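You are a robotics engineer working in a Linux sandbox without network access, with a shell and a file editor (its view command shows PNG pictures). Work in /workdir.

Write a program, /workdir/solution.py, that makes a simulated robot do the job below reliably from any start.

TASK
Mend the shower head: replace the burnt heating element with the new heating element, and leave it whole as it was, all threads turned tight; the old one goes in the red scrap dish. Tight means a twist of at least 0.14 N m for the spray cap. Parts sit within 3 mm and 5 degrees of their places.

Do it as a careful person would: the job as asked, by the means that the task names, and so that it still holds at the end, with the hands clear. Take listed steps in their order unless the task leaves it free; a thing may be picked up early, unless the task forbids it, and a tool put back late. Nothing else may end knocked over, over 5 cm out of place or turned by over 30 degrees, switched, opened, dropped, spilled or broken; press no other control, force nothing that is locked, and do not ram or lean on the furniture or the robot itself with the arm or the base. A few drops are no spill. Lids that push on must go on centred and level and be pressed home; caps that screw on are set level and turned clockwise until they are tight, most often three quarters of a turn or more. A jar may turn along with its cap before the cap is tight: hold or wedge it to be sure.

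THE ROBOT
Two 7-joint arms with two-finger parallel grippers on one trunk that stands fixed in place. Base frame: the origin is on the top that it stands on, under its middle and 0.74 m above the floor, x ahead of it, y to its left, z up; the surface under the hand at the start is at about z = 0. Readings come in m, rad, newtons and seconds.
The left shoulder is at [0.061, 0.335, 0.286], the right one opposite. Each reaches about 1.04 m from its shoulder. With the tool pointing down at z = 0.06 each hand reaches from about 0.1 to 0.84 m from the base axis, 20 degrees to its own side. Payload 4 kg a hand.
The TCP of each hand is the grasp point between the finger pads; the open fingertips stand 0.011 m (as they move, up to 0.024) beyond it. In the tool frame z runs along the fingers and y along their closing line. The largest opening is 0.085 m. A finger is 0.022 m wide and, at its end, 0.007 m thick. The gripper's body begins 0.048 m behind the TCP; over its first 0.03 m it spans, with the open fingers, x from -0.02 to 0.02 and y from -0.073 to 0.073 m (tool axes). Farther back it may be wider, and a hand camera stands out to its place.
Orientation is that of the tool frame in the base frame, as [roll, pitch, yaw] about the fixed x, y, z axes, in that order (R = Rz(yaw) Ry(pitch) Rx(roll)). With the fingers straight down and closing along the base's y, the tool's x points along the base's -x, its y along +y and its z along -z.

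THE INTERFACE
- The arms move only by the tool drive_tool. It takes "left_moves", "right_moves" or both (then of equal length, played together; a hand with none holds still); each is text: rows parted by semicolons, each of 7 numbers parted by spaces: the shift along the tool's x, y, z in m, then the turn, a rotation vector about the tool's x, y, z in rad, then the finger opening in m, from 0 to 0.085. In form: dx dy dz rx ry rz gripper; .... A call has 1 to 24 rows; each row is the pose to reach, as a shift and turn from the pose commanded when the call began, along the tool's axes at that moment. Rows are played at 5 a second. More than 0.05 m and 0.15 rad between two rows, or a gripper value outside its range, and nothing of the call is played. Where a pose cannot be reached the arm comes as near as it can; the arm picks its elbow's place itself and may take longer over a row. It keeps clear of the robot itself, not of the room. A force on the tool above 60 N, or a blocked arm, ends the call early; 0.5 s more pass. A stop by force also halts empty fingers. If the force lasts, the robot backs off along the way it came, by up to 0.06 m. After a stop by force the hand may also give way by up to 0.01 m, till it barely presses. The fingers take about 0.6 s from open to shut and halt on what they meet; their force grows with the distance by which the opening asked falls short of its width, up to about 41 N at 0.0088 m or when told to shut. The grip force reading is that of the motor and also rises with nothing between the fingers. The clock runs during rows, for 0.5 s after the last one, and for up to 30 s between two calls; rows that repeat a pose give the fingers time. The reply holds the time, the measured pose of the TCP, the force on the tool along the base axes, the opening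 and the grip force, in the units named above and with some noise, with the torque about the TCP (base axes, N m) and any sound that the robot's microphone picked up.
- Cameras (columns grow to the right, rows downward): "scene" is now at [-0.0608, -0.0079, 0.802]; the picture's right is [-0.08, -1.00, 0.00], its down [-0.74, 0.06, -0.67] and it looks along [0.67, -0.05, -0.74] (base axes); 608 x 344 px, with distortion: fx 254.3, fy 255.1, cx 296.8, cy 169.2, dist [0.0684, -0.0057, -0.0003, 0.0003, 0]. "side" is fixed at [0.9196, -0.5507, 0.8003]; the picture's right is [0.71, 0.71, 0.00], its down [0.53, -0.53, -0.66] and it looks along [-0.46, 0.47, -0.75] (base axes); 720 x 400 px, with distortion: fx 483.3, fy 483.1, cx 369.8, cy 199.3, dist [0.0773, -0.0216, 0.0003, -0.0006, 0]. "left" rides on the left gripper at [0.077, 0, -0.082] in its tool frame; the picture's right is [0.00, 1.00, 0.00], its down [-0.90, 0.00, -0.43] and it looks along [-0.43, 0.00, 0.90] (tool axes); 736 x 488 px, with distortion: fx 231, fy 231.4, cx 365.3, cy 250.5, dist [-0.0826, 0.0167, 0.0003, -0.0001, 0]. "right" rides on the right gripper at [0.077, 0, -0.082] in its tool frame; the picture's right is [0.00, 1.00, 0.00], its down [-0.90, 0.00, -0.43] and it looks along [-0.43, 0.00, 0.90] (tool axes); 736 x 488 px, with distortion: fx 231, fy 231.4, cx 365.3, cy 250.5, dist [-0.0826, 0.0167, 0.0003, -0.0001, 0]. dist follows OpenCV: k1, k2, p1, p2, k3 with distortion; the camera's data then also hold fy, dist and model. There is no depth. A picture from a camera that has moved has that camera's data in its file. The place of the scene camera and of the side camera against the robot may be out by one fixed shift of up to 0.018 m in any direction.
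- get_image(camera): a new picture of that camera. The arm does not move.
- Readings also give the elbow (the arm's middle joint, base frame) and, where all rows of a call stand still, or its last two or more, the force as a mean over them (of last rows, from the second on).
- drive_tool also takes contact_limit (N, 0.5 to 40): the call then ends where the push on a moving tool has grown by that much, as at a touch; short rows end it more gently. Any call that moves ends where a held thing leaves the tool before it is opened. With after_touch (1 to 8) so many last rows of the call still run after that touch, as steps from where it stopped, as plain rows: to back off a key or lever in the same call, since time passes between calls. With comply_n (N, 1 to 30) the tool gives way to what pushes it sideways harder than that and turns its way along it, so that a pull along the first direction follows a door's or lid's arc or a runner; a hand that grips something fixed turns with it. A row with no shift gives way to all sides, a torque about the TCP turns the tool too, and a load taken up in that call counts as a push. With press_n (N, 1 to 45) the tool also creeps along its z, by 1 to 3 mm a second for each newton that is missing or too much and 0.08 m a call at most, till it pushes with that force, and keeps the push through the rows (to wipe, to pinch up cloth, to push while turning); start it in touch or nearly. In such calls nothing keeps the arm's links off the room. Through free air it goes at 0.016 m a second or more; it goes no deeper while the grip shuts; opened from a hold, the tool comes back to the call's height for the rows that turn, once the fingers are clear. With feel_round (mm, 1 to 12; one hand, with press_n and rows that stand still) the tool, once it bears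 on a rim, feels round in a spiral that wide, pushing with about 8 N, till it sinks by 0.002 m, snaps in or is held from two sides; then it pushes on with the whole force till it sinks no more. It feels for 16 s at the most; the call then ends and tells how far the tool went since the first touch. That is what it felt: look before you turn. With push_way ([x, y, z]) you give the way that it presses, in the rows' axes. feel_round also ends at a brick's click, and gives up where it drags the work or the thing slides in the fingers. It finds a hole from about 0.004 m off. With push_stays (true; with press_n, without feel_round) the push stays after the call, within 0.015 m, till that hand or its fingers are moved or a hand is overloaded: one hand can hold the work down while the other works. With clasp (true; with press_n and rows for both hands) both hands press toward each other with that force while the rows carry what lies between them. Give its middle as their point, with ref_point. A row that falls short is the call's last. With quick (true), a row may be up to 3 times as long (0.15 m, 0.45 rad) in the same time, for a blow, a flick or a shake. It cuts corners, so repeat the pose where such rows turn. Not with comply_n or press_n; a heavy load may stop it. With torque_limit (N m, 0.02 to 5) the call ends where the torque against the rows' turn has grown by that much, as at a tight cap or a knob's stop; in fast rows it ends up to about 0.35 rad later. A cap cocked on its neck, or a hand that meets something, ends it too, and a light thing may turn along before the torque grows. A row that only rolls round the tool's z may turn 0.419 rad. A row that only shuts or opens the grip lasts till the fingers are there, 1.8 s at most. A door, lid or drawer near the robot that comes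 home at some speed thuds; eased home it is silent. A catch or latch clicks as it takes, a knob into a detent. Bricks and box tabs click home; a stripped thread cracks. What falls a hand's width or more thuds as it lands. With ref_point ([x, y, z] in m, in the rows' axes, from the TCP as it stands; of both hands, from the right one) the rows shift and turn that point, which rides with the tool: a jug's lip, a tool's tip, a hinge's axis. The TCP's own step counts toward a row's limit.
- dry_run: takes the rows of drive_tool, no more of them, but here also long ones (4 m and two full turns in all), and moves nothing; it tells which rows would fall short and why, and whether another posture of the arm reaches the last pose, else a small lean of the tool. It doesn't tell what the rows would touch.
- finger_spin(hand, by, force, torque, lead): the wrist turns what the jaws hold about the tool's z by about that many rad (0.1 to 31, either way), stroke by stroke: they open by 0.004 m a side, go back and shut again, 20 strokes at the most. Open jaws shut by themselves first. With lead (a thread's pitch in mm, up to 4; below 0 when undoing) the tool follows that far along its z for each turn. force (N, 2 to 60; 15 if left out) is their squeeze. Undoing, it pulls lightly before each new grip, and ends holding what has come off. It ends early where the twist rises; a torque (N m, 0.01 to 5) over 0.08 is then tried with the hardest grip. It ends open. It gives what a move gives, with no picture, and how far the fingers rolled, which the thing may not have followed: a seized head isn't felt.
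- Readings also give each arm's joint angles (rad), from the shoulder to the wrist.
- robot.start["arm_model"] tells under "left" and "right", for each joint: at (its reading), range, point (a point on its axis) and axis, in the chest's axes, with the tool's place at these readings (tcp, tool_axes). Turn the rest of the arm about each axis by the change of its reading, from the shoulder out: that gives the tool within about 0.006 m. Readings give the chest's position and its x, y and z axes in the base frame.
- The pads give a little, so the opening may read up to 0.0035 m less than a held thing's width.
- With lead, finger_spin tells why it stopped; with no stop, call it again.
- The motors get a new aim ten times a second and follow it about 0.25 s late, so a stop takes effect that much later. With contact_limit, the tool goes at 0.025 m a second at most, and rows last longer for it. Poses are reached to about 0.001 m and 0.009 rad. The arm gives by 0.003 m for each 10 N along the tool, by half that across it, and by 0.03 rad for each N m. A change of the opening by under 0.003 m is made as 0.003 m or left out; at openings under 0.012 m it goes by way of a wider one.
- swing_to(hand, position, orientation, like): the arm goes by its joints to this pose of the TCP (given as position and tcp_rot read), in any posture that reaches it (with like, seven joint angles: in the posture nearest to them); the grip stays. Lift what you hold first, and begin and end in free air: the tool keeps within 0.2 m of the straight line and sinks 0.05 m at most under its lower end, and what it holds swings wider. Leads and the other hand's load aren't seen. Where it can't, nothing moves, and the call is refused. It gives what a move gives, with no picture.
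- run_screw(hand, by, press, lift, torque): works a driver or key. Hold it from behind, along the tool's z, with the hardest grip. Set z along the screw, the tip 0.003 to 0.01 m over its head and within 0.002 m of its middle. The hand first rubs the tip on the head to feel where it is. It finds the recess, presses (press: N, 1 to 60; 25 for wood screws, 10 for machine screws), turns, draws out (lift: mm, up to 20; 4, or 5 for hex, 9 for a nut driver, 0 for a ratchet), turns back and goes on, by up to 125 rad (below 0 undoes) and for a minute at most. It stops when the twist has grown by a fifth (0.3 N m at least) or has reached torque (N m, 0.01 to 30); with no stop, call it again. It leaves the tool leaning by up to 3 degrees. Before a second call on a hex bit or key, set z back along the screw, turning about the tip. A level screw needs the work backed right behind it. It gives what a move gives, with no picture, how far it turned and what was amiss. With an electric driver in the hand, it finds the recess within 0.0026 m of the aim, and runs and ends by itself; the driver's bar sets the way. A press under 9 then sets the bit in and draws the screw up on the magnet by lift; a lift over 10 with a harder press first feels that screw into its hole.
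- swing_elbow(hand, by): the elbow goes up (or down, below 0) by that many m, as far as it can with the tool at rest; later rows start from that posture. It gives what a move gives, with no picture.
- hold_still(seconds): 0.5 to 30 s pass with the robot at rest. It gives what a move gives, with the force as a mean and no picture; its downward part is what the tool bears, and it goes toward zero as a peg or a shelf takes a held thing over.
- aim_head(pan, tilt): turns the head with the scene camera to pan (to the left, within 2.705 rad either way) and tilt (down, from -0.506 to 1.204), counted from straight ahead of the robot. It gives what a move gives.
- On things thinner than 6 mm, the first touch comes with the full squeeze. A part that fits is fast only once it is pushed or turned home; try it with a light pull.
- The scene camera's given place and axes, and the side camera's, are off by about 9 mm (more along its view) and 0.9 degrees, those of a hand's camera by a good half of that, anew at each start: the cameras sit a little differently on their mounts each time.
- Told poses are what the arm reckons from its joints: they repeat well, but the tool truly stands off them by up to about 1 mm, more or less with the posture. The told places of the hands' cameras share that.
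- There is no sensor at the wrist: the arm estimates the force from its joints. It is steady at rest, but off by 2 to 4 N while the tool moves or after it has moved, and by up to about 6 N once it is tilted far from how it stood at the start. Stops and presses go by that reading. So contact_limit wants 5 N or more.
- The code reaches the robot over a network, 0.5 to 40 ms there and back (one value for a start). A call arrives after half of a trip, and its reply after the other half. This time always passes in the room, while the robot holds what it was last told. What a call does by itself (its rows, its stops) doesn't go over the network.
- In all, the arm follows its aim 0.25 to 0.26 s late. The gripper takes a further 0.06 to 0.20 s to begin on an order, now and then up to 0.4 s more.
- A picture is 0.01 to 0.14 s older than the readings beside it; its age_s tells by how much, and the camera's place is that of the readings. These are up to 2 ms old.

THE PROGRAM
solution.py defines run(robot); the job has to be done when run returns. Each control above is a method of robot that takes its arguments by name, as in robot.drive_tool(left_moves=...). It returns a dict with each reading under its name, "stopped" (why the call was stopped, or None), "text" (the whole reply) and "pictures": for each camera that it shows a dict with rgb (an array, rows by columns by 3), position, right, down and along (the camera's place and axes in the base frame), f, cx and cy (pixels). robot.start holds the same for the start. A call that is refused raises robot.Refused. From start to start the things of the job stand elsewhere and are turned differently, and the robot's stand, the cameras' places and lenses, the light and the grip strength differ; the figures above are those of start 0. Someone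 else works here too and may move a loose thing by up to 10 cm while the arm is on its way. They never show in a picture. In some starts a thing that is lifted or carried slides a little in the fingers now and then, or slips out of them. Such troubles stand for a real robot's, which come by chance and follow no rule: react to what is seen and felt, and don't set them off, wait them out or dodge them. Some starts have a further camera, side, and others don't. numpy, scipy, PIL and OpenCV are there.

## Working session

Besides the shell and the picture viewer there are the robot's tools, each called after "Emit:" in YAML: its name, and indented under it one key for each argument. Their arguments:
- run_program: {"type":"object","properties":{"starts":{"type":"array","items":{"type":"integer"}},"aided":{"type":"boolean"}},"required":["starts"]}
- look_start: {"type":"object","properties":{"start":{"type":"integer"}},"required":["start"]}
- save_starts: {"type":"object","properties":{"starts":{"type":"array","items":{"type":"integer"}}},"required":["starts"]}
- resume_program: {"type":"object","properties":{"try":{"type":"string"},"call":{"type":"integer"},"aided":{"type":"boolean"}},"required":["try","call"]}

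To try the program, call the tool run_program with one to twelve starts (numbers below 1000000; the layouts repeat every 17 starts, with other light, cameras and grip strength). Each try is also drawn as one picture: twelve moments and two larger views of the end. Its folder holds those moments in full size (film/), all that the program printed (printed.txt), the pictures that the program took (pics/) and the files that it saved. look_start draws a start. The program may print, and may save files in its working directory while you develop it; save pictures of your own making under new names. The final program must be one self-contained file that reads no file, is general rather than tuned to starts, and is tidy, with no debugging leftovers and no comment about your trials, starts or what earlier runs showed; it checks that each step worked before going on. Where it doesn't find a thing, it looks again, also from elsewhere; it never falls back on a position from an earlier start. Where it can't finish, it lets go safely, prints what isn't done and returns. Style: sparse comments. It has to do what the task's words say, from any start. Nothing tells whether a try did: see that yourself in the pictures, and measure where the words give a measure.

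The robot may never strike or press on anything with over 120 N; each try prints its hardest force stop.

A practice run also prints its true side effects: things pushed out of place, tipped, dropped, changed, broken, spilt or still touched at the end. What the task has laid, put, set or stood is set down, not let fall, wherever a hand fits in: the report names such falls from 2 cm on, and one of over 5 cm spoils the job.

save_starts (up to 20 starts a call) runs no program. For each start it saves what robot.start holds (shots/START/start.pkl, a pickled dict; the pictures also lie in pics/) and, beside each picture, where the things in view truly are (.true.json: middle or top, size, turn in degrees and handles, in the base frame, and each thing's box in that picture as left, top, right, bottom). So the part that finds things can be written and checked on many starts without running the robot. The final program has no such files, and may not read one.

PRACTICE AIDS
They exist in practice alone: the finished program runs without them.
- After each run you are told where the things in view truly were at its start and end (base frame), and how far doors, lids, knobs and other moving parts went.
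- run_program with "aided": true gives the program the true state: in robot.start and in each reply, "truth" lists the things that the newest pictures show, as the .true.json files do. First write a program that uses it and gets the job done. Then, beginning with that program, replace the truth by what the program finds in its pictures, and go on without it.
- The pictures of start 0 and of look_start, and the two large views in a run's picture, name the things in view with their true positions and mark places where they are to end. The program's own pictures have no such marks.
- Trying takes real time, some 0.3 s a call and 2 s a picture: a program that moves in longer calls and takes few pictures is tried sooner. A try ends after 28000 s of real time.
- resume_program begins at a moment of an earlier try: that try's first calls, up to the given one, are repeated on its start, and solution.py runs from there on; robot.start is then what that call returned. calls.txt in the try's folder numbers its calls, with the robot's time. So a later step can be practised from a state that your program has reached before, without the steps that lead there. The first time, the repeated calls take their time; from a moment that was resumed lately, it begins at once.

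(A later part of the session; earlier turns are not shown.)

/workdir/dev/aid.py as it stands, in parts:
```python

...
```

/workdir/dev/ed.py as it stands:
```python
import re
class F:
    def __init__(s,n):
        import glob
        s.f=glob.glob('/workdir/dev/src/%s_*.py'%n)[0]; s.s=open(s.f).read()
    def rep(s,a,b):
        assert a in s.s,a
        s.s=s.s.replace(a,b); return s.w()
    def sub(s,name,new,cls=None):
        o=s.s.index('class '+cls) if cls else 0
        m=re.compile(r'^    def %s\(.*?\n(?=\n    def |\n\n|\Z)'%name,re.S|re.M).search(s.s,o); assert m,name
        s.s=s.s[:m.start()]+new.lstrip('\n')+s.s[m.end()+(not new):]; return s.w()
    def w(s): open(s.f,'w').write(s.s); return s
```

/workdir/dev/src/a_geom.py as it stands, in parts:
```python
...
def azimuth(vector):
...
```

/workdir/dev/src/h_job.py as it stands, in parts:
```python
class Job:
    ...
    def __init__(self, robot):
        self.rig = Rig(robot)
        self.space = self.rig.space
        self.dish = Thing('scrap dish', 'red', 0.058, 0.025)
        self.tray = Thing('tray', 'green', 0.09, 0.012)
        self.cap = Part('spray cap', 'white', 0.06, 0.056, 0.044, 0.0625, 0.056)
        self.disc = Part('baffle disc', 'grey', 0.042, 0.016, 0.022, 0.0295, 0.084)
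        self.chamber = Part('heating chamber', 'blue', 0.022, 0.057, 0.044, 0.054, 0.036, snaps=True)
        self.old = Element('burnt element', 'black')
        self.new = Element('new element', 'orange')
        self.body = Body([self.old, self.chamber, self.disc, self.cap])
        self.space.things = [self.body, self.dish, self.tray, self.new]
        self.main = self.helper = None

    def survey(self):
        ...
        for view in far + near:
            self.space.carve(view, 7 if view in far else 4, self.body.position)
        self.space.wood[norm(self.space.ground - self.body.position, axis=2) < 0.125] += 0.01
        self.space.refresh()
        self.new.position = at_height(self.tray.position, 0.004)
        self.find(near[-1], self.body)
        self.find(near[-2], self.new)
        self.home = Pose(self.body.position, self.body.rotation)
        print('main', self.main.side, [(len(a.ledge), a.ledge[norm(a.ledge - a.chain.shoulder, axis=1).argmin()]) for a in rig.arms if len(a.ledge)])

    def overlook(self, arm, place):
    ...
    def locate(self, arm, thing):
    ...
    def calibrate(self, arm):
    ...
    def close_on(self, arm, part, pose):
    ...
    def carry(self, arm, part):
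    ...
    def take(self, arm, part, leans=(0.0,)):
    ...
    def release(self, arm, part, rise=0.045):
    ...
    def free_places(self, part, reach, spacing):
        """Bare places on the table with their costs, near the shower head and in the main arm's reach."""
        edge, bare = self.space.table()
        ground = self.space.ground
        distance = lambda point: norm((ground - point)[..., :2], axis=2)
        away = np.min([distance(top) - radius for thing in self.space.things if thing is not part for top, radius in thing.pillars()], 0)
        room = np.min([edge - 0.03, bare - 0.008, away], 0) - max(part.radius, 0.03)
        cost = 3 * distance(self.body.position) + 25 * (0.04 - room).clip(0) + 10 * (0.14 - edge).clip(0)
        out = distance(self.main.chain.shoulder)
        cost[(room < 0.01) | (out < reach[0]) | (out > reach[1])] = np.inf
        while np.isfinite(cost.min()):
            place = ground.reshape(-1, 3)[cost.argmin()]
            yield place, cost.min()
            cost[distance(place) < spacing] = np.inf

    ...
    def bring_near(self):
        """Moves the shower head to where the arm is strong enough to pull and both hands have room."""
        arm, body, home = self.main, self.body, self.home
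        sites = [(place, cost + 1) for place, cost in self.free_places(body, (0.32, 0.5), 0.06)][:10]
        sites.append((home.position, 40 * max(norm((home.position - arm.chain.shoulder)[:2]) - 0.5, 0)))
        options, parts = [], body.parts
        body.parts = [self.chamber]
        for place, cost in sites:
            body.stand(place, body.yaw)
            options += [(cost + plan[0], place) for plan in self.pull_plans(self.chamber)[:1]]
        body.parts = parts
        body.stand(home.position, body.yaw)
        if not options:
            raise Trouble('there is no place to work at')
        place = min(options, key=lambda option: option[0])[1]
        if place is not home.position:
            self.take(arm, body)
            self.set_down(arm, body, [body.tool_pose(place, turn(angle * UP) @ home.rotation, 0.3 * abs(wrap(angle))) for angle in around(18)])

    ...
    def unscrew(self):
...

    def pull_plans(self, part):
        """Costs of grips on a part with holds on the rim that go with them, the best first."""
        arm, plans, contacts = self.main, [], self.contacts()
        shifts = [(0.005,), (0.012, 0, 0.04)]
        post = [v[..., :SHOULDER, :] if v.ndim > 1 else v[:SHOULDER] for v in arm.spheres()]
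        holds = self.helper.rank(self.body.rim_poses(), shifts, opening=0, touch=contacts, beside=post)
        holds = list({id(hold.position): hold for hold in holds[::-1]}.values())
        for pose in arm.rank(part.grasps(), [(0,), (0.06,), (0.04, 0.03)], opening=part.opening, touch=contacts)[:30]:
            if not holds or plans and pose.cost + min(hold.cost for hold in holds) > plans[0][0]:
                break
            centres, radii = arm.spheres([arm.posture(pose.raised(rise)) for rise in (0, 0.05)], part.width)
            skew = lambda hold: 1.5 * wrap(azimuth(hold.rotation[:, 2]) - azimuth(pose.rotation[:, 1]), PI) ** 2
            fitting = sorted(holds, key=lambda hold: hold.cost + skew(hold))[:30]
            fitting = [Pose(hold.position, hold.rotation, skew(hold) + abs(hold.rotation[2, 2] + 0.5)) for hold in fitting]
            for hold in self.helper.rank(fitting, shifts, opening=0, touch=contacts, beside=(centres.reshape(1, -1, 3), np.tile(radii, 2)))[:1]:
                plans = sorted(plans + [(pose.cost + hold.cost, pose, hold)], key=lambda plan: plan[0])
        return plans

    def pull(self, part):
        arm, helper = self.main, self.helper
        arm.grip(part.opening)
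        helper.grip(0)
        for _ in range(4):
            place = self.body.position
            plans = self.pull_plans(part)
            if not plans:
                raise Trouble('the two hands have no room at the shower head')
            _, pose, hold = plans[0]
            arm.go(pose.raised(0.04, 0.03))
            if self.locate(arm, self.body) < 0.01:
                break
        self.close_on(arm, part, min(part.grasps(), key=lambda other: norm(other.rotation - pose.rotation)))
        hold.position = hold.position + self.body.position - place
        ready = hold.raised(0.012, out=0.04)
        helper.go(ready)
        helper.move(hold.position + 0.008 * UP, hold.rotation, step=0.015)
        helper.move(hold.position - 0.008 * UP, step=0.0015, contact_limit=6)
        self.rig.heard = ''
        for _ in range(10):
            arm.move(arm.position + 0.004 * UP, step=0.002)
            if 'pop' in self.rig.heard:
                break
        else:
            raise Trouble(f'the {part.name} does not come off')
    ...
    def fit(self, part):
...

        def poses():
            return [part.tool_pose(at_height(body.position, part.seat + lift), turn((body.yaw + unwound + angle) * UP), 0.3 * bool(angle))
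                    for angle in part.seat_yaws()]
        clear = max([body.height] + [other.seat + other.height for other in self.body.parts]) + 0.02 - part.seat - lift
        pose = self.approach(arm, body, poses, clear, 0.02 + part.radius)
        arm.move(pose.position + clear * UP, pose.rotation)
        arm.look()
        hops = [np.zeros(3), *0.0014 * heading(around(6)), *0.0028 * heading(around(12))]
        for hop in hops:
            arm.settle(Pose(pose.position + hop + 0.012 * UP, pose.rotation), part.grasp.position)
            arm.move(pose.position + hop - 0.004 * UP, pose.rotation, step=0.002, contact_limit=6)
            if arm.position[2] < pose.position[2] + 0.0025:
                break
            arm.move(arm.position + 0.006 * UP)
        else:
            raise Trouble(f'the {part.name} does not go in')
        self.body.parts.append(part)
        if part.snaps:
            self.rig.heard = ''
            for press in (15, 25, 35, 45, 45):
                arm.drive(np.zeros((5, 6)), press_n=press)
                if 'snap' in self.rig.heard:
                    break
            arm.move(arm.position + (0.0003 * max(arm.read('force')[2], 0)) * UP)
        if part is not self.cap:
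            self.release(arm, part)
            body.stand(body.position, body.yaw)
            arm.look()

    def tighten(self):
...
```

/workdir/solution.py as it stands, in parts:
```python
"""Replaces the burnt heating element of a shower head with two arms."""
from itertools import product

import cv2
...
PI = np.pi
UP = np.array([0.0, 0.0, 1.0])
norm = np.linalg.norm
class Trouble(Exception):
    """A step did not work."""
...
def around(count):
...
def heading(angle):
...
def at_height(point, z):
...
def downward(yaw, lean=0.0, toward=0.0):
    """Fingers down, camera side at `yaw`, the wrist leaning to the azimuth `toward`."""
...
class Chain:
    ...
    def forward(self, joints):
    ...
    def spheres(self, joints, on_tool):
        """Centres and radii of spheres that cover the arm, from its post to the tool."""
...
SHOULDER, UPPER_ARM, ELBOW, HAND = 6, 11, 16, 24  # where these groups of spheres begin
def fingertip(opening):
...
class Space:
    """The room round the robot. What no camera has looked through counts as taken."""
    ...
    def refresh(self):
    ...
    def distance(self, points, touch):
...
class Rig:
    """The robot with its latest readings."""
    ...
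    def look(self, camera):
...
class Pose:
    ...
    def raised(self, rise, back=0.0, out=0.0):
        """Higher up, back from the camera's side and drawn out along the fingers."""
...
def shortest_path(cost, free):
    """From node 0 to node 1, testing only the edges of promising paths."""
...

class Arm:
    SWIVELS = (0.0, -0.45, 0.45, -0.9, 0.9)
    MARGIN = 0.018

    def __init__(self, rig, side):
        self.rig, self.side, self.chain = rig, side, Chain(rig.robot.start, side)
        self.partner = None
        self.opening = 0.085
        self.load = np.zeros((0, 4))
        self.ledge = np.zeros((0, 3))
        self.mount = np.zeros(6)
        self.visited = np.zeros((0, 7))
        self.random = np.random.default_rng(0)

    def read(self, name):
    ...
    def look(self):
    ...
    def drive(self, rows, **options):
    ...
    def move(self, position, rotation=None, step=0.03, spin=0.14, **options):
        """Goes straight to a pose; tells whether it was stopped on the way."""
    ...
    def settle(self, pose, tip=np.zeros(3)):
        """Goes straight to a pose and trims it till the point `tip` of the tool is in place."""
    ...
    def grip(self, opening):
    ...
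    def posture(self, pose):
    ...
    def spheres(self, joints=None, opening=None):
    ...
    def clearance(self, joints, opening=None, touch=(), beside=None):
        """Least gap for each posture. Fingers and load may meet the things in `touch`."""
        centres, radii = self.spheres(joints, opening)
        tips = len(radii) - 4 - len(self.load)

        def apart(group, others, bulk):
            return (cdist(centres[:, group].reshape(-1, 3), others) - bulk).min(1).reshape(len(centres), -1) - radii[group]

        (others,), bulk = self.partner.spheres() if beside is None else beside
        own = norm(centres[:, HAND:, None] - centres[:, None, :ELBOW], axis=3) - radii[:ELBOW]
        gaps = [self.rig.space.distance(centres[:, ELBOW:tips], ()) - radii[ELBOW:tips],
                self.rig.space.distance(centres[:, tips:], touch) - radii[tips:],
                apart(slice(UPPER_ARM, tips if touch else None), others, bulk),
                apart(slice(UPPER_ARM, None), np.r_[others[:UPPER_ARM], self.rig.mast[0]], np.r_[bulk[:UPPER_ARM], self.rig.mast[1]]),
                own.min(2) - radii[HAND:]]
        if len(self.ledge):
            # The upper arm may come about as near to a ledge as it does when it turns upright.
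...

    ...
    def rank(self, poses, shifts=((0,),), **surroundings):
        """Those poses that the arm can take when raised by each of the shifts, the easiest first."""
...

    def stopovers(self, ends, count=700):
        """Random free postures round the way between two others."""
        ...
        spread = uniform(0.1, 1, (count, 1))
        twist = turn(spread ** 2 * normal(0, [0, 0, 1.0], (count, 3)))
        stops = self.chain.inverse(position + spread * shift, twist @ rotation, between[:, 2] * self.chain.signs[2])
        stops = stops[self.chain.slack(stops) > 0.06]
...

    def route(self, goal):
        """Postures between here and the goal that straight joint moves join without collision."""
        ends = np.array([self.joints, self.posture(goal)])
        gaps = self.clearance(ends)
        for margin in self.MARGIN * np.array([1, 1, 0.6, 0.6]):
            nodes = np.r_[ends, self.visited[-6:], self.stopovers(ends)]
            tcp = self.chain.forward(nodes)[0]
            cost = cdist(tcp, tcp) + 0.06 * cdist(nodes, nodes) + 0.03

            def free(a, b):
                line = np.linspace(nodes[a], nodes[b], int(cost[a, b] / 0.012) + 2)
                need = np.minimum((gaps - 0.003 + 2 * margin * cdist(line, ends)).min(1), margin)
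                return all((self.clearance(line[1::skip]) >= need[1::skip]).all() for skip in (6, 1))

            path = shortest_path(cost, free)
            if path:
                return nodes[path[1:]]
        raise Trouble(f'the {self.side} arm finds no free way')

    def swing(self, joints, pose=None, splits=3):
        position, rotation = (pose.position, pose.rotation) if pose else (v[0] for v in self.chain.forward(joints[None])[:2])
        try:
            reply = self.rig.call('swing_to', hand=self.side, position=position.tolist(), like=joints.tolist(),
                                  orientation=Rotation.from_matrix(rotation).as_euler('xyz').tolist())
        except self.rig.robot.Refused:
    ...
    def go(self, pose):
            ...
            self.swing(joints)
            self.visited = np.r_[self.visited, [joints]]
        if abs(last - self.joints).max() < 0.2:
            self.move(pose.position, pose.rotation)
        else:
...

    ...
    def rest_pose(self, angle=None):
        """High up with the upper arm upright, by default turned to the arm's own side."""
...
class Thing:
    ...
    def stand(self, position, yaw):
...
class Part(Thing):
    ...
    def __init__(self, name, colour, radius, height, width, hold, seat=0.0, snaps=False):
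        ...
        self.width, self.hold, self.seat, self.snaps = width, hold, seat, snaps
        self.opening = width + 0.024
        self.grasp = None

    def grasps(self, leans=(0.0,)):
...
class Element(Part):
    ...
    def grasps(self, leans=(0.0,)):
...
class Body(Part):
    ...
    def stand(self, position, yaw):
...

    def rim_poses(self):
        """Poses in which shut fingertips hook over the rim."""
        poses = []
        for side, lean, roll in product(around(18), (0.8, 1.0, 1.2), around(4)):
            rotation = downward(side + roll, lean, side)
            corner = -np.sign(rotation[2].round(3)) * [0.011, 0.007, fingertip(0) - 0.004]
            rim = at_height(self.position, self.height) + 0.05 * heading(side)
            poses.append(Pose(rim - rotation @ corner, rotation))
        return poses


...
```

View /workdir/v/a.png

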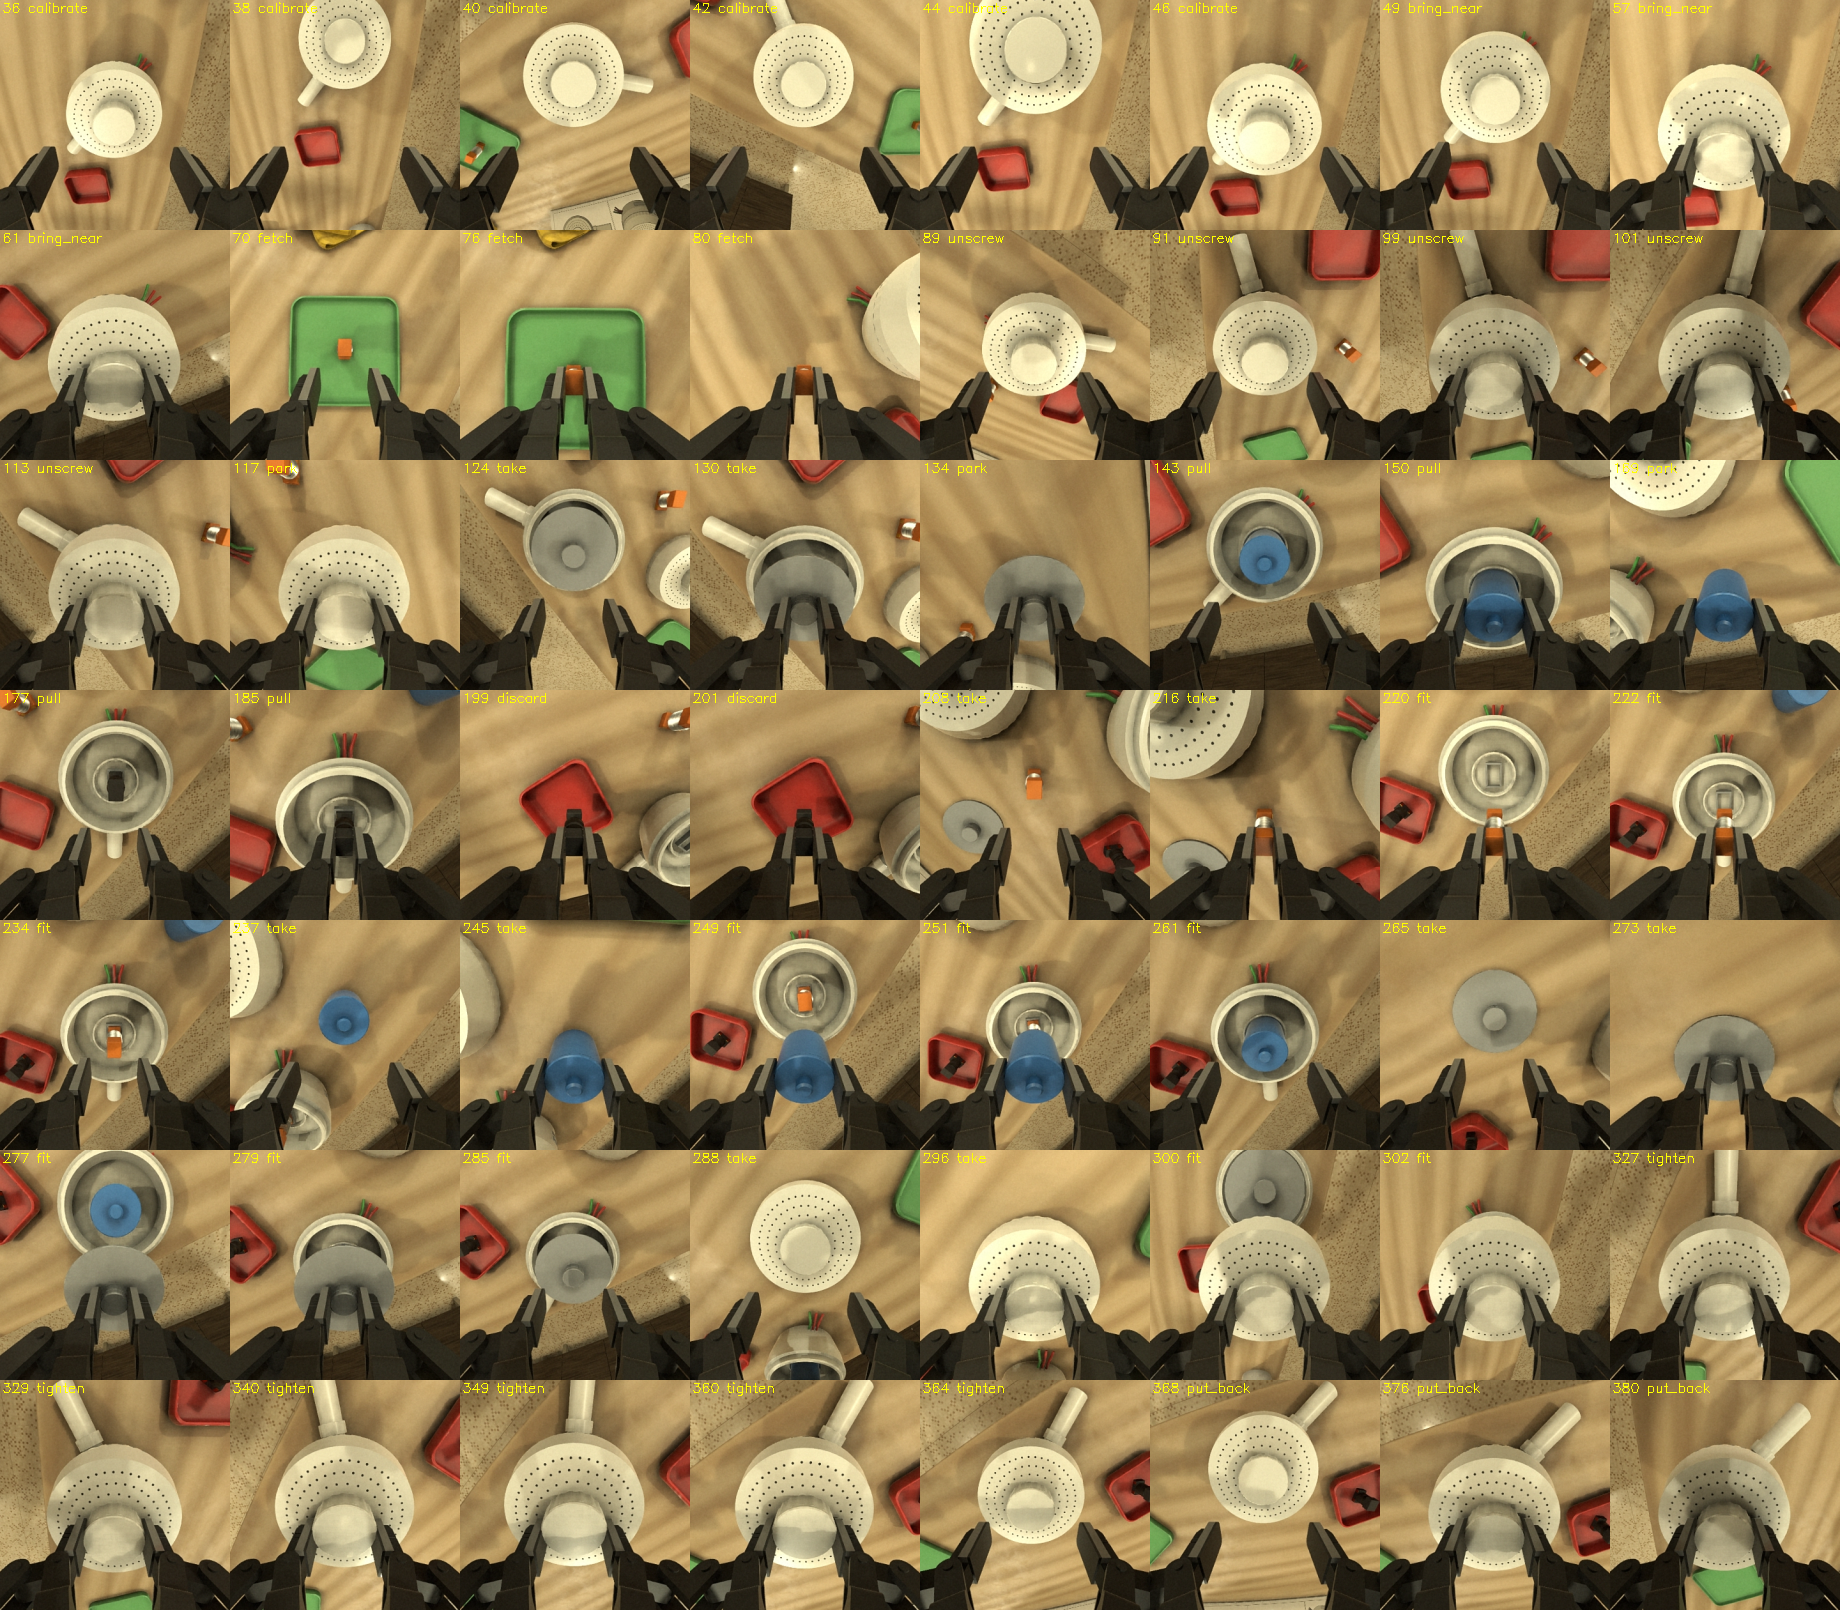

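```bash
cd /workdir/dev; cp -r src /workdir/dev/src_028; cat > x.py <<'E'
from ed import F
e=F('e')
e.rep("        self.visited = np.zeros((0, 7))\n","")
e.rep("            self.visited = np.r_[self.visited, [joints]]\n","")
e.rep('''class Arm:
''','''def grow_trees(ends, samples, advance):
    """Grows a tree from each end till they meet. `advance` goes as far as it can toward a posture."""
    trees = [[(end,)] for end in ends]
    for count, sample in enumerate(samples):
        for tree in trees[::(-1) ** count]:
            branch = tree[norm((np.array([b[-1] for b in tree]) - sample) * [6, 6, 4, 5, 2, 3, 1], axis=1).argmin()]
            aim, sample = sample, advance(branch[-1], sample)
            tree.append((*branch, sample))
        if sample is aim:
            return np.array(trees[0][-1][1:] + trees[1][-1][1:-1])
    return np.zeros((0, 7))


class Arm:
''')
e.sub('route','''
    def route(self, goal):
        """Postures between here and the goal that straight joint moves join without collision."""
        ends = np.array([self.joints, self.posture(goal)])
        gaps = self.clearance(ends)

        def advance(a, b):
            line = np.linspace(a, b, int(norm((a - b) * [6, 6, 4, 5, 2, 3, 1]) / 0.11) + 2)
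            need = np.minimum((gaps - 0.003 + 2 * margin * cdist(line, ends)).min(1), margin)
            for k in range(1, len(line), 24):
                tight = self.clearance(line[k:k + 24]) < need[k:k + 24]
                if tight.any():
                    return line[max(k + tight.argmax() - 3, 0)]
            return b

        for margin, tries in zip(self.MARGIN * np.array([1, 1, 1, 0.6]), (0, 0, 3, 12)):
            samples = [stop for _ in range(tries) for stop in self.stopovers(ends, wild=not len(self.load))]
            nodes = np.r_[ends, grow_trees(ends, samples, advance), self.stopovers(ends)[:20 if tries else None]]
            tcp = self.chain.forward(nodes)[0]
            path = shortest_path(cdist(tcp, tcp) + 0.06 * cdist(nodes, nodes) + 0.03, lambda a, b: (advance(nodes[a], nodes[b]) == nodes[b]).all())
            if path:
                return nodes[path[1:]]
        raise Trouble(f'the {self.side} arm finds no free way')
''')
e.rep("def stopovers(self, ends, count=700):","def stopovers(self, ends, wild=False, count=700):")
e.rep("normal(0, [0, 0, 1.0], (count, 3))","normal(0, [0.6 * wild, 0.6 * wild, 1], (count, 3))")
e.rep("between[:, 2] * self.chain.signs[2])","between[:, 2] * self.chain.signs[2] + normal(0, 0.3 * wild, count))")
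e.rep("""                apart(slice(UPPER_ARM, tips if touch else None), others, bulk),
                apart(slice(UPPER_ARM, None), np.r_[others[:UPPER_ARM], self.rig.mast[0]], np.r_[bulk[:UPPER_ARM], self.rig.mast[1]]),
""","""                apart(slice(UPPER_ARM, None), others[HAND:], bulk[HAND:]) * (2.5 if touch else 1),
                apart(slice(UPPER_ARM, None), np.r_[others[:HAND], self.rig.mast[0]], np.r_[bulk[:HAND], self.rig.mast[1]]),
""")
f=F('f')
f.sub('rim_poses','''
    def rim_poses(self):
        """Poses in which both open fingertips bear on the rim, near enough to its middle not to tip it."""
        poses = []
        for side, (lean, roll) in product(around(24), [(0.9, 0), (1.05, 0), (1.15, PI), (1.3, PI)]):
            rotation = downward(side + roll, lean, side)
            edge = np.array([0.011 * np.cos(roll), 0, fingertip(0.085)])
            poses.append(Pose(at_height(self.position, self.height) + 0.026 * heading(side) - rotation @ edge, rotation, 0.5 * lean))
        return poses
''')
f.rep("self.opening = width + 0.024","self.opening = width + 0.018")
h=F('h')
h.sub('pull_plans','''
    def pull_plans(self, part):
        """Costs of grips on a part with holds on the rim that go with them, the best first."""
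        arm, plans, contacts = self.main, [], self.contacts()
        shifts = [(0.002,), (0.015, 0, 0.04)]
        post = [v[..., :SHOULDER, :] if v.ndim > 1 else v[:SHOULDER] for v in arm.spheres()]
        rim = self.body.rim_poses()
        holds = self.helper.rank(rim, shifts, opening=0.085, touch=contacts, beside=post)
        rim = [pose for pose in rim if any(hold.position is pose.position for hold in holds[:80])]
        for pose in arm.rank(part.grasps(), [(0,), (0.06,)], opening=part.opening, touch=contacts)[:30]:
            if not holds or plans and pose.cost + holds[0].cost > plans[0][0] - 0.2:
                break
            centres, radii = arm.spheres([arm.posture(pose.raised(rise)) for rise in (0, 0.03, 0.06)], part.opening)
            for hold in self.helper.rank(rim, shifts, opening=0.085, touch=contacts, beside=(centres.reshape(1, -1, 3), np.tile(radii, 3)))[:1]:
                plans = sorted(plans + [(pose.cost + hold.cost, pose, hold)], key=lambda plan: plan[0])
        return plans

    def hold_down(self, part):
        """Brings the main hand over a part and presses the body on the table with the other."""
        arm, helper = self.main, self.helper
        arm.grip(part.opening)
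        helper.grip(0.085)
        for _ in range(5):
            place, plans = self.body.position, self.pull_plans(part)
            if not plans:
                break
            _, pose, hold = plans[0]
            arm.go(pose.raised(0.04))
            if self.locate(arm, self.body) > 0.01:
                continue
            helper.go(hold.raised(0.015, out=0.04))
            if self.locate(arm, self.body) > 0.01:
                helper.go(helper.rest_pose())
                continue
            hold.position = hold.position + self.body.position - place
            helper.move(hold.position + 0.008 * UP, hold.rotation, step=0.015)
            helper.move(hold.position - 0.008 * UP, hold.rotation, step=0.0015, contact_limit=6)
            helper.drive(np.zeros((8, 6)), press_n=40 if part is self.chamber else 25, push_way=(-UP @ helper.rotation).tolist(), push_stays=True)
            self.locate(arm, self.body)
            return min(part.grasps(), key=lambda other: norm(other.rotation - pose.rotation)), hold
        raise Trouble('the two hands have no room at the shower head')
''')
h.sub('pull','''
    def pull(self, part):
        arm, helper = self.main, self.helper
        pose, hold = self.hold_down(part)
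        self.close_on(arm, part, pose)
        self.rig.heard = ''
        for _ in range(12):
            arm.move(arm.position + 0.002 * UP, step=0.002)
            if 'pop' in self.rig.heard:
                break
        else:
            raise Trouble(f'the {part.name} does not come off')
        self.carry(arm, part)
        arm.move(at_height(arm.position, part.hold + 0.096), step=0.012)
        helper.move(helper.position + 0.024 * UP, step=0.004)
        helper.move(hold.raised(0.015, out=0.04).position, hold.rotation)
        helper.go(helper.rest_pose())
''')
h.rep("options += [(cost + plan[0], place) for plan in self.pull_plans(self.chamber)[:1]]","options += [(cost + strain, place, hold) for strain, _, hold in self.pull_plans(self.chamber)[:1]]")
h.rep("        place = min(options, key=lambda option: option[0])[1]\n","        _, place, hold = min(options, key=lambda option: option[0])\n        self.lane = [hold.raised(0, out=out).position for out in (0.06, 0.12, 0.18)]\n")
h.rep("        self.main = self.helper = None\n","        self.main = self.helper = self.home = None\n        self.lane = []\n")
h.rep("        out = distance(self.main.chain.shoulder)\n","        cost += sum(20 * (0.1 + part.radius - distance(point)).clip(0) for point in self.lane)\n        out = distance(self.main.chain.shoulder)\n")
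h.rep('''        hops = [np.zeros(3), *0.0014 * heading(around(6)), *0.0028 * heading(around(12))]
        for hop in hops:''','''        for hop in [np.zeros(3), *0.002 * heading(around(4))]:''')
h.rep('''            if arm.position[2] < pose.position[2] + 0.0025:
                break
''','''            if arm.position[2] > pose.position[2] + 0.0035:
                arm.drive(np.zeros((5, 6)), press_n=8, feel_round=3)
            if arm.position[2] < pose.position[2] + 0.0035:
                break
''')
h.rep('''            for press in (15, 25, 35, 45, 45):
                arm.drive(np.zeros((5, 6)), press_n=press)
                if 'snap' in self.rig.heard:
                    break
            arm.move(arm.position + (0.0003 * max(arm.read('force')[2], 0)) * UP)
        if part is not self.cap:
            self.release(arm, part)
            body.stand(body.position, body.yaw)
            arm.look()
''','''            self.press((12, 22))
        if part is not self.cap:
            self.release(arm, part)
            body.stand(body.position, body.yaw)
            self.locate(arm, body)
        if part.snaps and 'snap' not in self.rig.heard:
            opening = max(part.width - 0.024, 0)
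            arm.grip(opening)
            top = at_height(body.position, part.seat + min(part.height, 0.048) + fingertip(opening))
            arm.settle(Pose(top + 0.012 * UP, pose.rotation))
            arm.move(top - 0.004 * UP, pose.rotation, step=0.002, contact_limit=6)
            self.press((30, 38, 45))
            arm.move(top + 0.035 * UP)
            arm.grip(part.opening)
            self.locate(arm, body)

    def press(self, forces):
        arm = self.main
        for force in forces:
            if 'snap' not in self.rig.heard:
                arm.drive(np.zeros((5, 6)), press_n=force)
        arm.move(arm.position + (0.0003 * max(arm.read('force')[2], 0)) * UP)
''')
h.rep("        print('main', self.main.side, [(len(a.ledge), a.ledge[norm(a.ledge - a.chain.shoulder, axis=1).argmin()]) for a in rig.arms if len(a.ledge)])\n","")
h.sub('run','''
    def remove(self, part):
        if part is self.cap:
            self.unscrew()
        elif part.snaps:
            self.pull(part)
        else:
            self.take(self.main, part)
        (self.discard if part is self.old else self.park)(self.main, part)

    def mount(self, part):
        self.take(self.main, part)
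        self.fit(part)

    def steps(self):
        return [('find the things', self.survey),
                ('calibrate the camera', lambda: self.calibrate(self.main)),
                ('make room', self.bring_near),
                ('fetch the new element', self.fetch),
                *[(f'take out the {part.name}', partial(self.remove, part)) for part in (self.cap, self.disc, self.chamber, self.old)],
                *[(f'put in the {part.name}', partial(self.mount, part)) for part in (self.new, self.chamber, self.disc, self.cap)],
                ('tighten the cap', self.tighten),
                ('put the shower head back', self.put_back),
                ('clear the hands', lambda: self.main.go(self.main.rest_pose()))]

    def run(self):
        for name, step in self.steps()[self.done:]:
            self.attempt(step)
            self.done += 1

    def attempt(self, step):
        step()
''')
h.rep("        self.lane = []\n","        self.lane, self.done = [], 0\n")
F('a').rep("from itertools import product\n","from functools import partial\nfrom itertools import product\n")
E
python x.py
cat > dbg.py <<'E'


# ---- development harness ----
import pickle as _pk, time as _tm, traceback as _tb, gzip as _gz
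np.set_printoptions(precision=4, suppress=True, linewidth=200)
_LOG = []
_NOTES = []
_call = Rig.call
_T = [_tm.process_time()]
_BASE = [0]
def _who():
    return [f.name for f in _tb.extract_stack()[:-2] if 'solution' in f.filename and f.name not in ('run', 'attempt', 'drive', '<module>', '<lambda>') and f.name[0] != '_']
def _note(*a):
    _NOTES.append((len(_LOG), *a))
def _logged(self, control, **a):
    cpu = _tm.process_time() - _T[0]
    try:
        r = _call(self, control, **a)
    except self.robot.Refused as e:
        print('REFUSED', control, str(e)[:100]); raise
    _T[0] = _tm.process_time()
    who = _who()
    e = dict(self.reading); e.update(control=control, args=a, who=who, cpu=cpu, pictures=r.get('pictures'), mounts=[x.mount.copy() for x in self.arms])
    e.pop('arm_model', None)
    _LOG.append(e)
    for l in r['text'].split('\n'):
        if l and control != 'get_image' and not l.startswith(('left_', 'right_', 'chest', 'head pan', 'time_s')) and not any(w in l for w in _QUIET):
            print('   >', len(_LOG), '/'.join(who[-3:]), l[:140])
    return r
_QUIET = ['joints allow', 'changed by as much', 'heard: pop', 'heard: snap']
Rig.call = _logged
class _P(_pk.Pickler):
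    def persistent_id(s, o):
        if isinstance(o, type) and globals().get(o.__name__) is o and o.__module__ == Job.__module__: return o.__name__
        if o is s.job.rig.robot: return 'robot'
        if o is s.job.space.grid or o is s.job.space.field: return 'big'
        if isinstance(o, dict) and ('rgb' in o): return 'big'
class _U(_pk.Unpickler):
    def persistent_load(s, n): return s.robot if n == 'robot' else None if n == 'big' else globals()[n]
def _load(robot, t, k):
    u = _U(_gz.open('/workdir/runs/%s/cp%d.pkl' % (t, k))); u.robot = robot; job = u.load()
    job.space.grid = Space().grid; job.space.refresh()
    return job
_attempt = Job.attempt
_STEPS = []
_SAVE = True
def _checkpoint(self, step, *a):
    if _SAVE:
        with _gz.open('cp%d.pkl' % self.done, 'wb', 1) as f:
            p = _P(f); p.job = self; p.dump(self)
    _STEPS.append((self.done, len(_LOG) + _BASE[0]))
    if self.done == _STOP: raise SystemExit
    return _attempt(self, step, *a)
Job.attempt = _checkpoint
_RESUME = _STOP = None
_run = run
def run(robot):
    try:
        if _RESUME:
            job = _load(robot, *_RESUME); job.rig.reading.update(robot.start)
            _BASE[0] = dict(eval(open('/workdir/runs/%s/steps.txt' % _RESUME[0]).read()))[_RESUME[1]]
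            job.run()
        else: _run(robot)
    except SystemExit: pass
    except Exception as e:
        print('FAIL', repr(e), '/'.join('%s:%d' % (f.name, f.lineno) for f in _tb.extract_tb(e.__traceback__)[4:]))
    finally:
        _pk.dump((dict(robot.start), _LOG), open('log.pkl', 'wb')); _pk.dump(_NOTES, open('notes.pkl', 'wb'))
        open('steps.txt', 'w').write(str(_STEPS))
        print('cpu %.0f' % sum(e['cpu'] for e in _LOG))
E
cat > mk.sh <<'E'
#!/bin/bash
# mk.sh [aid] [extra python line]
cd /workdir/dev
if [ "$1" = aid ]; then cat src/*.py dbg.py aid.py > ../solution.py; else cat src/*.py dbg.py > ../solution.py; fi
echo "$2" >> ../solution.py
python -c "import py_compile;py_compile.compile('../solution.py',doraise=True)"
E
chmod +x mk.sh; ./mk.sh aid "_STOP=10"; tail -5 src/h_job.py
```

```text
        step()


def run(robot):
    Job(robot).run()
```

Emit:
run_program:
  starts: [5,49]
  aided: true

```text
start 5: the program ran to its end; ended at 102 s after 46 calls; force stops 0; side effects: none; picture: runs/029_start5/film.png
truly, at the start (base frame, m): shower body middle [0.539, -0.006, 0.033], turned 37.0 degrees; new heating element middle [0.694, 0.209, 0.026], turned 47.0 degrees; spray cap middle [0.557, 0.008, 0.084], turned 37.0 degrees; shower scrap top [0.354, -0.084, 0.004], turned 54.0 degrees; shower leaflet middle [0.328, 0.284, 0.133], turned 46.0 degrees; red scrap dish middle [0.354, -0.084, 0.013], turned 54.0 degrees; small green tray middle [0.694, 0.209, 0.006], turned 47.0 degrees
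truly, at the end (base frame, m): shower body middle [0.539, -0.006, 0.033], turned 37.0 degrees; new heating element middle [0.694, 0.209, 0.026], turned 47.0 degrees; spray cap middle [0.557, 0.008, 0.084], turned 37.0 degrees; shower scrap top [0.354, -0.084, 0.004], turned 54.0 degrees; red scrap dish middle [0.354, -0.084, 0.013], turned 54.0 degrees; small green tray middle [0.694, 0.209, 0.006], turned 47.0 degrees; shower leaflet middle [0.328, 0.284, 0.133], turned 46.0 degrees
truly, parts that move: syrup box flap turns from 0 (shut) to 150 (open) degrees: 4 at the start, 4 to 4 on the way, 4 at the end
FAIL ValueError('zero-size array to reduction operation minimum which has no identity') attempt:1079/bring_near:850/pull_plans:921/rank:491/clearance:463/apart:457/_amin:47
cpu 2

start 49: the program ran to its end; ended at 92 s after 46 calls; force stops 0; side effects: none; picture: runs/029_start49/film.png
truly, at the start (base frame, m): shower body middle [0.25, 0.281, 0.033], turned 103.0 degrees; new heating element middle [0.328, 0.535, 0.026], turned 69.0 degrees; spray cap middle [0.245, 0.303, 0.084], turned 103.0 degrees; shower scrap top [0.212, 0.086, 0.004], turned 83.0 degrees; red scrap dish middle [0.212, 0.086, 0.013], turned 83.0 degrees; small green tray middle [0.328, 0.535, 0.006], turned 69.0 degrees
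truly, at the end (base frame, m): shower body middle [0.25, 0.281, 0.033], turned 103.0 degrees; new heating element middle [0.328, 0.535, 0.026], turned 69.0 degrees; spray cap middle [0.245, 0.303, 0.084], turned 103.0 degrees; shower scrap top [0.212, 0.086, 0.004], turned 83.0 degrees; red scrap dish middle [0.212, 0.086, 0.013], turned 83.0 degrees; small green tray middle [0.328, 0.535, 0.006], turned 69.0 degrees; shower leaflet middle [-0.124, 0.32, 0.133], turned 84.0 degrees
FAIL ValueError('zero-size array to reduction operation minimum which has no identity') attempt:1079/bring_near:850/pull_plans:921/rank:491/clearance:463/apart:457/_amin:47
cpu 2
```

```bash
cd /workdir/dev; cat > x.py <<'E'
from ed import F
F('e').rep("others) - bulk).min(1).reshape","others) - bulk).min(1, initial=1).reshape")
E
python x.py; cat >> off.py <<'E'
class _NoRobot:
    Refused=KeyError
    def __getattr__(s,n): raise StopIteration(n)
def cp(t,k): return _load(_NoRobot(),t,k)
E
cat > t11.py <<'E'
from off import *
import time
for t in ('029_start5','029_start49'):
    J=cp(t,2);t0=time.time()
    pp=J.pull_plans
    def f(p):
        r=pp(p);print(J.body.position,[(round(c,2),round(a.cost,2),np.degrees(azimuth(a.rotation[:,0])).round(),np.degrees(azimuth(-h.rotation[:,2])).round(),np.arccos(-h.rotation[2,2]).round(2)) for c,a,h in r[:1]]);return r
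    J.pull_plans=f
    try: J.bring_near()
    except StopIteration: pass
    print(J.main.side,J.lane,time.time()-t0)
E
python t11.py;  ./mk.sh aid "_STOP=10"
```

```text
[0.48 0.06 0.  ] [(np.float64(1.09), np.float64(0.31), np.float64(90.0), np.float64(-90.0), np.float64(1.05))]
[0.51 0.12 0.  ] [(np.float64(1.09), np.float64(0.31), np.float64(105.0), np.float64(-75.0), np.float64(1.05))]
[0.42  0.075 0.   ] [(np.float64(1.1), np.float64(0.33), np.float64(120.0), np.float64(-60.0), np.float64(1.05))]
[0.45  0.135 0.   ] [(np.float64(1.09), np.float64(0.31), np.float64(105.0), np.float64(-75.0), np.float64(1.05))]
[0.51 0.18 0.  ] [(np.float64(1.09), np.float64(0.31), np.float64(105.0), np.float64(-75.0), np.float64(1.05))]
[0.36  0.075 0.   ] [(np.float64(1.31), np.float64(0.28), np.float64(15.0), np.float64(-60.0), np.float64(1.3))]
[0.195 0.    0.   ] [(np.float64(1.41), np.float64(0.33), np.float64(-105.0), np.float64(-15.0), np.float64(1.3))]
[ 0.195 -0.06   0.   ] [(np.float64(1.14), np.float64(0.31), np.float64(-165.0), np.float64(15.0), np.float64(0.9))]
[ 0.195 -0.135  0.   ] [(np.float64(1.09), np.float64(0.34), np.float64(150.0), np.float64(-30.0), np.float64(1.05))]
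[ 0.135 -0.045  0.   ] [(np.float64(1.61), np.float64(0.3), np.float64(15.0), np.float64(-60.0), np.float64(1.3))]
[0.5571 0.0077 0.    ] [(np.float64(1.08), np.float64(0.26), np.float64(-15.0), np.float64(165.0), np.float64(0.9))]
left [array([ 0.48  , -0.0221,  0.1099]), array([ 0.48  , -0.0742,  0.1397]), array([ 0.48  , -0.1262,  0.1696])] 1.875239610671997
[0.06  0.165 0.   ] [(np.float64(2.58), np.float64(1.45), np.float64(-90.0), np.float64(-0.0), np.float64(1.05))]
[0.   0.15 0.  ] []
[0.345 0.015 0.   ] [(np.float64(1.11), np.float64(0.33), np.float64(-105.0), np.float64(75.0), np.float64(1.05))]
[ 0.285 -0.045  0.   ] [(np.float64(1.16), np.float64(0.37), np.float64(-150.0), np.float64(30.0), np.float64(1.05))]
[-0.075  0.15   0.   ] []
[ 0.345 -0.06   0.   ] [(np.float64(1.11), np.float64(0.33), np.float64(-105.0), np.float64(75.0), np.float64(1.05))]
[0.345 0.075 0.   ] [(np.float64(1.11), np.float64(0.28), np.float64(45.0), np.float64(-135.0), np.float64(1.05))]
[ 0.3   -0.105  0.   ] [(np.float64(1.12), np.float64(0.33), np.float64(-105.0), np.float64(75.0), np.float64(1.05))]
[-0.12   0.105  0.   ] []
[0.06  0.105 0.   ] [(np.float64(1.81), np.float64(0.52), np.float64(60.0), np.float64(-15.0), np.float64(1.3))]
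[0.2449 0.3031 0.    ] [(np.float64(1.26), np.float64(0.35), np.float64(-135.0), np.float64(45.0), np.float64(1.05))]
right [array([0.3663, 0.0943, 0.1099]), array([0.3797, 0.1446, 0.1397]), array([0.3932, 0.1949, 0.1696])] 1.6055786609649658
```

Emit:
run_program:
  starts: [5,49]
  aided: true

```text
start 5: the program ran to its end; ended at 379 s after 262 calls; force stops 0; side effects: none; picture: runs/030_start5/film.png
truly, at the start (base frame, m): shower body middle [0.539, -0.006, 0.033], turned 37.0 degrees; new heating element middle [0.694, 0.209, 0.026], turned 47.0 degrees; spray cap middle [0.557, 0.008, 0.084], turned 37.0 degrees; shower scrap top [0.354, -0.084, 0.004], turned 54.0 degrees; shower leaflet middle [0.328, 0.284, 0.133], turned 46.0 degrees; red scrap dish middle [0.354, -0.084, 0.013], turned 54.0 degrees; small green tray middle [0.694, 0.209, 0.006], turned 47.0 degrees
truly, at the end (base frame, m): shower body middle [0.468, 0.049, 0.033], turned 30.0 degrees; baffle disc middle [0.526, 0.194, 0.008], turned -93.0 degrees; new heating element middle [0.488, 0.06, 0.058], turned 30.0 degrees; heating chamber middle [0.488, 0.06, 0.065], turned 30.0 degrees; spray cap middle [0.646, 0.044, 0.028], turned -124.0 degrees; burnt heating element middle [0.354, -0.084, 0.026], turned 0.0 degrees; shower scrap top [0.354, -0.084, 0.004], turned 54.0 degrees; red scrap dish middle [0.354, -0.084, 0.013], turned 54.0 degrees; shower leaflet middle [0.328, 0.284, 0.133], turned 46.0 degrees; small green tray middle [0.694, 0.209, 0.006], turned 47.0 degrees
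truly, parts that move: syrup box flap turns from 0 (shut) to 150 (open) degrees: 4 at the start, 4 to 4 on the way, 4 at the end
REFUSED swing_to it found no way there; nothing moved
   > 214 mount/fit the left tool went since the first touch: [0.0003, 0.0005, -0.0049]
   > 214 mount/fit stopped in row 5 (left hand): it sank and bears again, or is held from two sides; the commanded pose is now the measured one
   > 259 mount/fit/move stopped in row 2 (left hand): the held thing left the tool; the commanded pose is now the measured one
cpu 8

start 49: the program ran to its end; ended at 408 s after 273 calls; force stops 0; side effects: none; picture: runs/030_start49/film.png
truly, at the start (base frame, m): shower body middle [0.25, 0.281, 0.033], turned 103.0 degrees; new heating element middle [0.328, 0.535, 0.026], turned 69.0 degrees; spray cap middle [0.245, 0.303, 0.084], turned 103.0 degrees; shower scrap top [0.212, 0.086, 0.004], turned 83.0 degrees; red scrap dish middle [0.212, 0.086, 0.013], turned 83.0 degrees; small green tray middle [0.328, 0.535, 0.006], turned 69.0 degrees
truly, at the end (base frame, m): shower body middle [0.354, -0.009, 0.033], turned 109.0 degrees; baffle disc middle [0.27, -0.105, 0.008], turned 109.0 degrees; new heating element middle [0.347, 0.013, 0.058], turned 109.0 degrees; heating chamber middle [0.347, 0.013, 0.065], turned 110.0 degrees; spray cap middle [0.24, 0.255, 0.028], turned -41.0 degrees; burnt heating element middle [0.212, 0.086, 0.026], turned 135.0 degrees; shower scrap top [0.212, 0.086, 0.004], turned 83.0 degrees; red scrap dish middle [0.212, 0.086, 0.013], turned 83.0 degrees
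   > 227 mount/fit the right tool went since the first touch: [0.0009, -0.0029, 0.0]
   > 271 mount/fit/move stopped in row 2 (right hand): the held thing left the tool; the commanded pose is now the measured one
cpu 8
```

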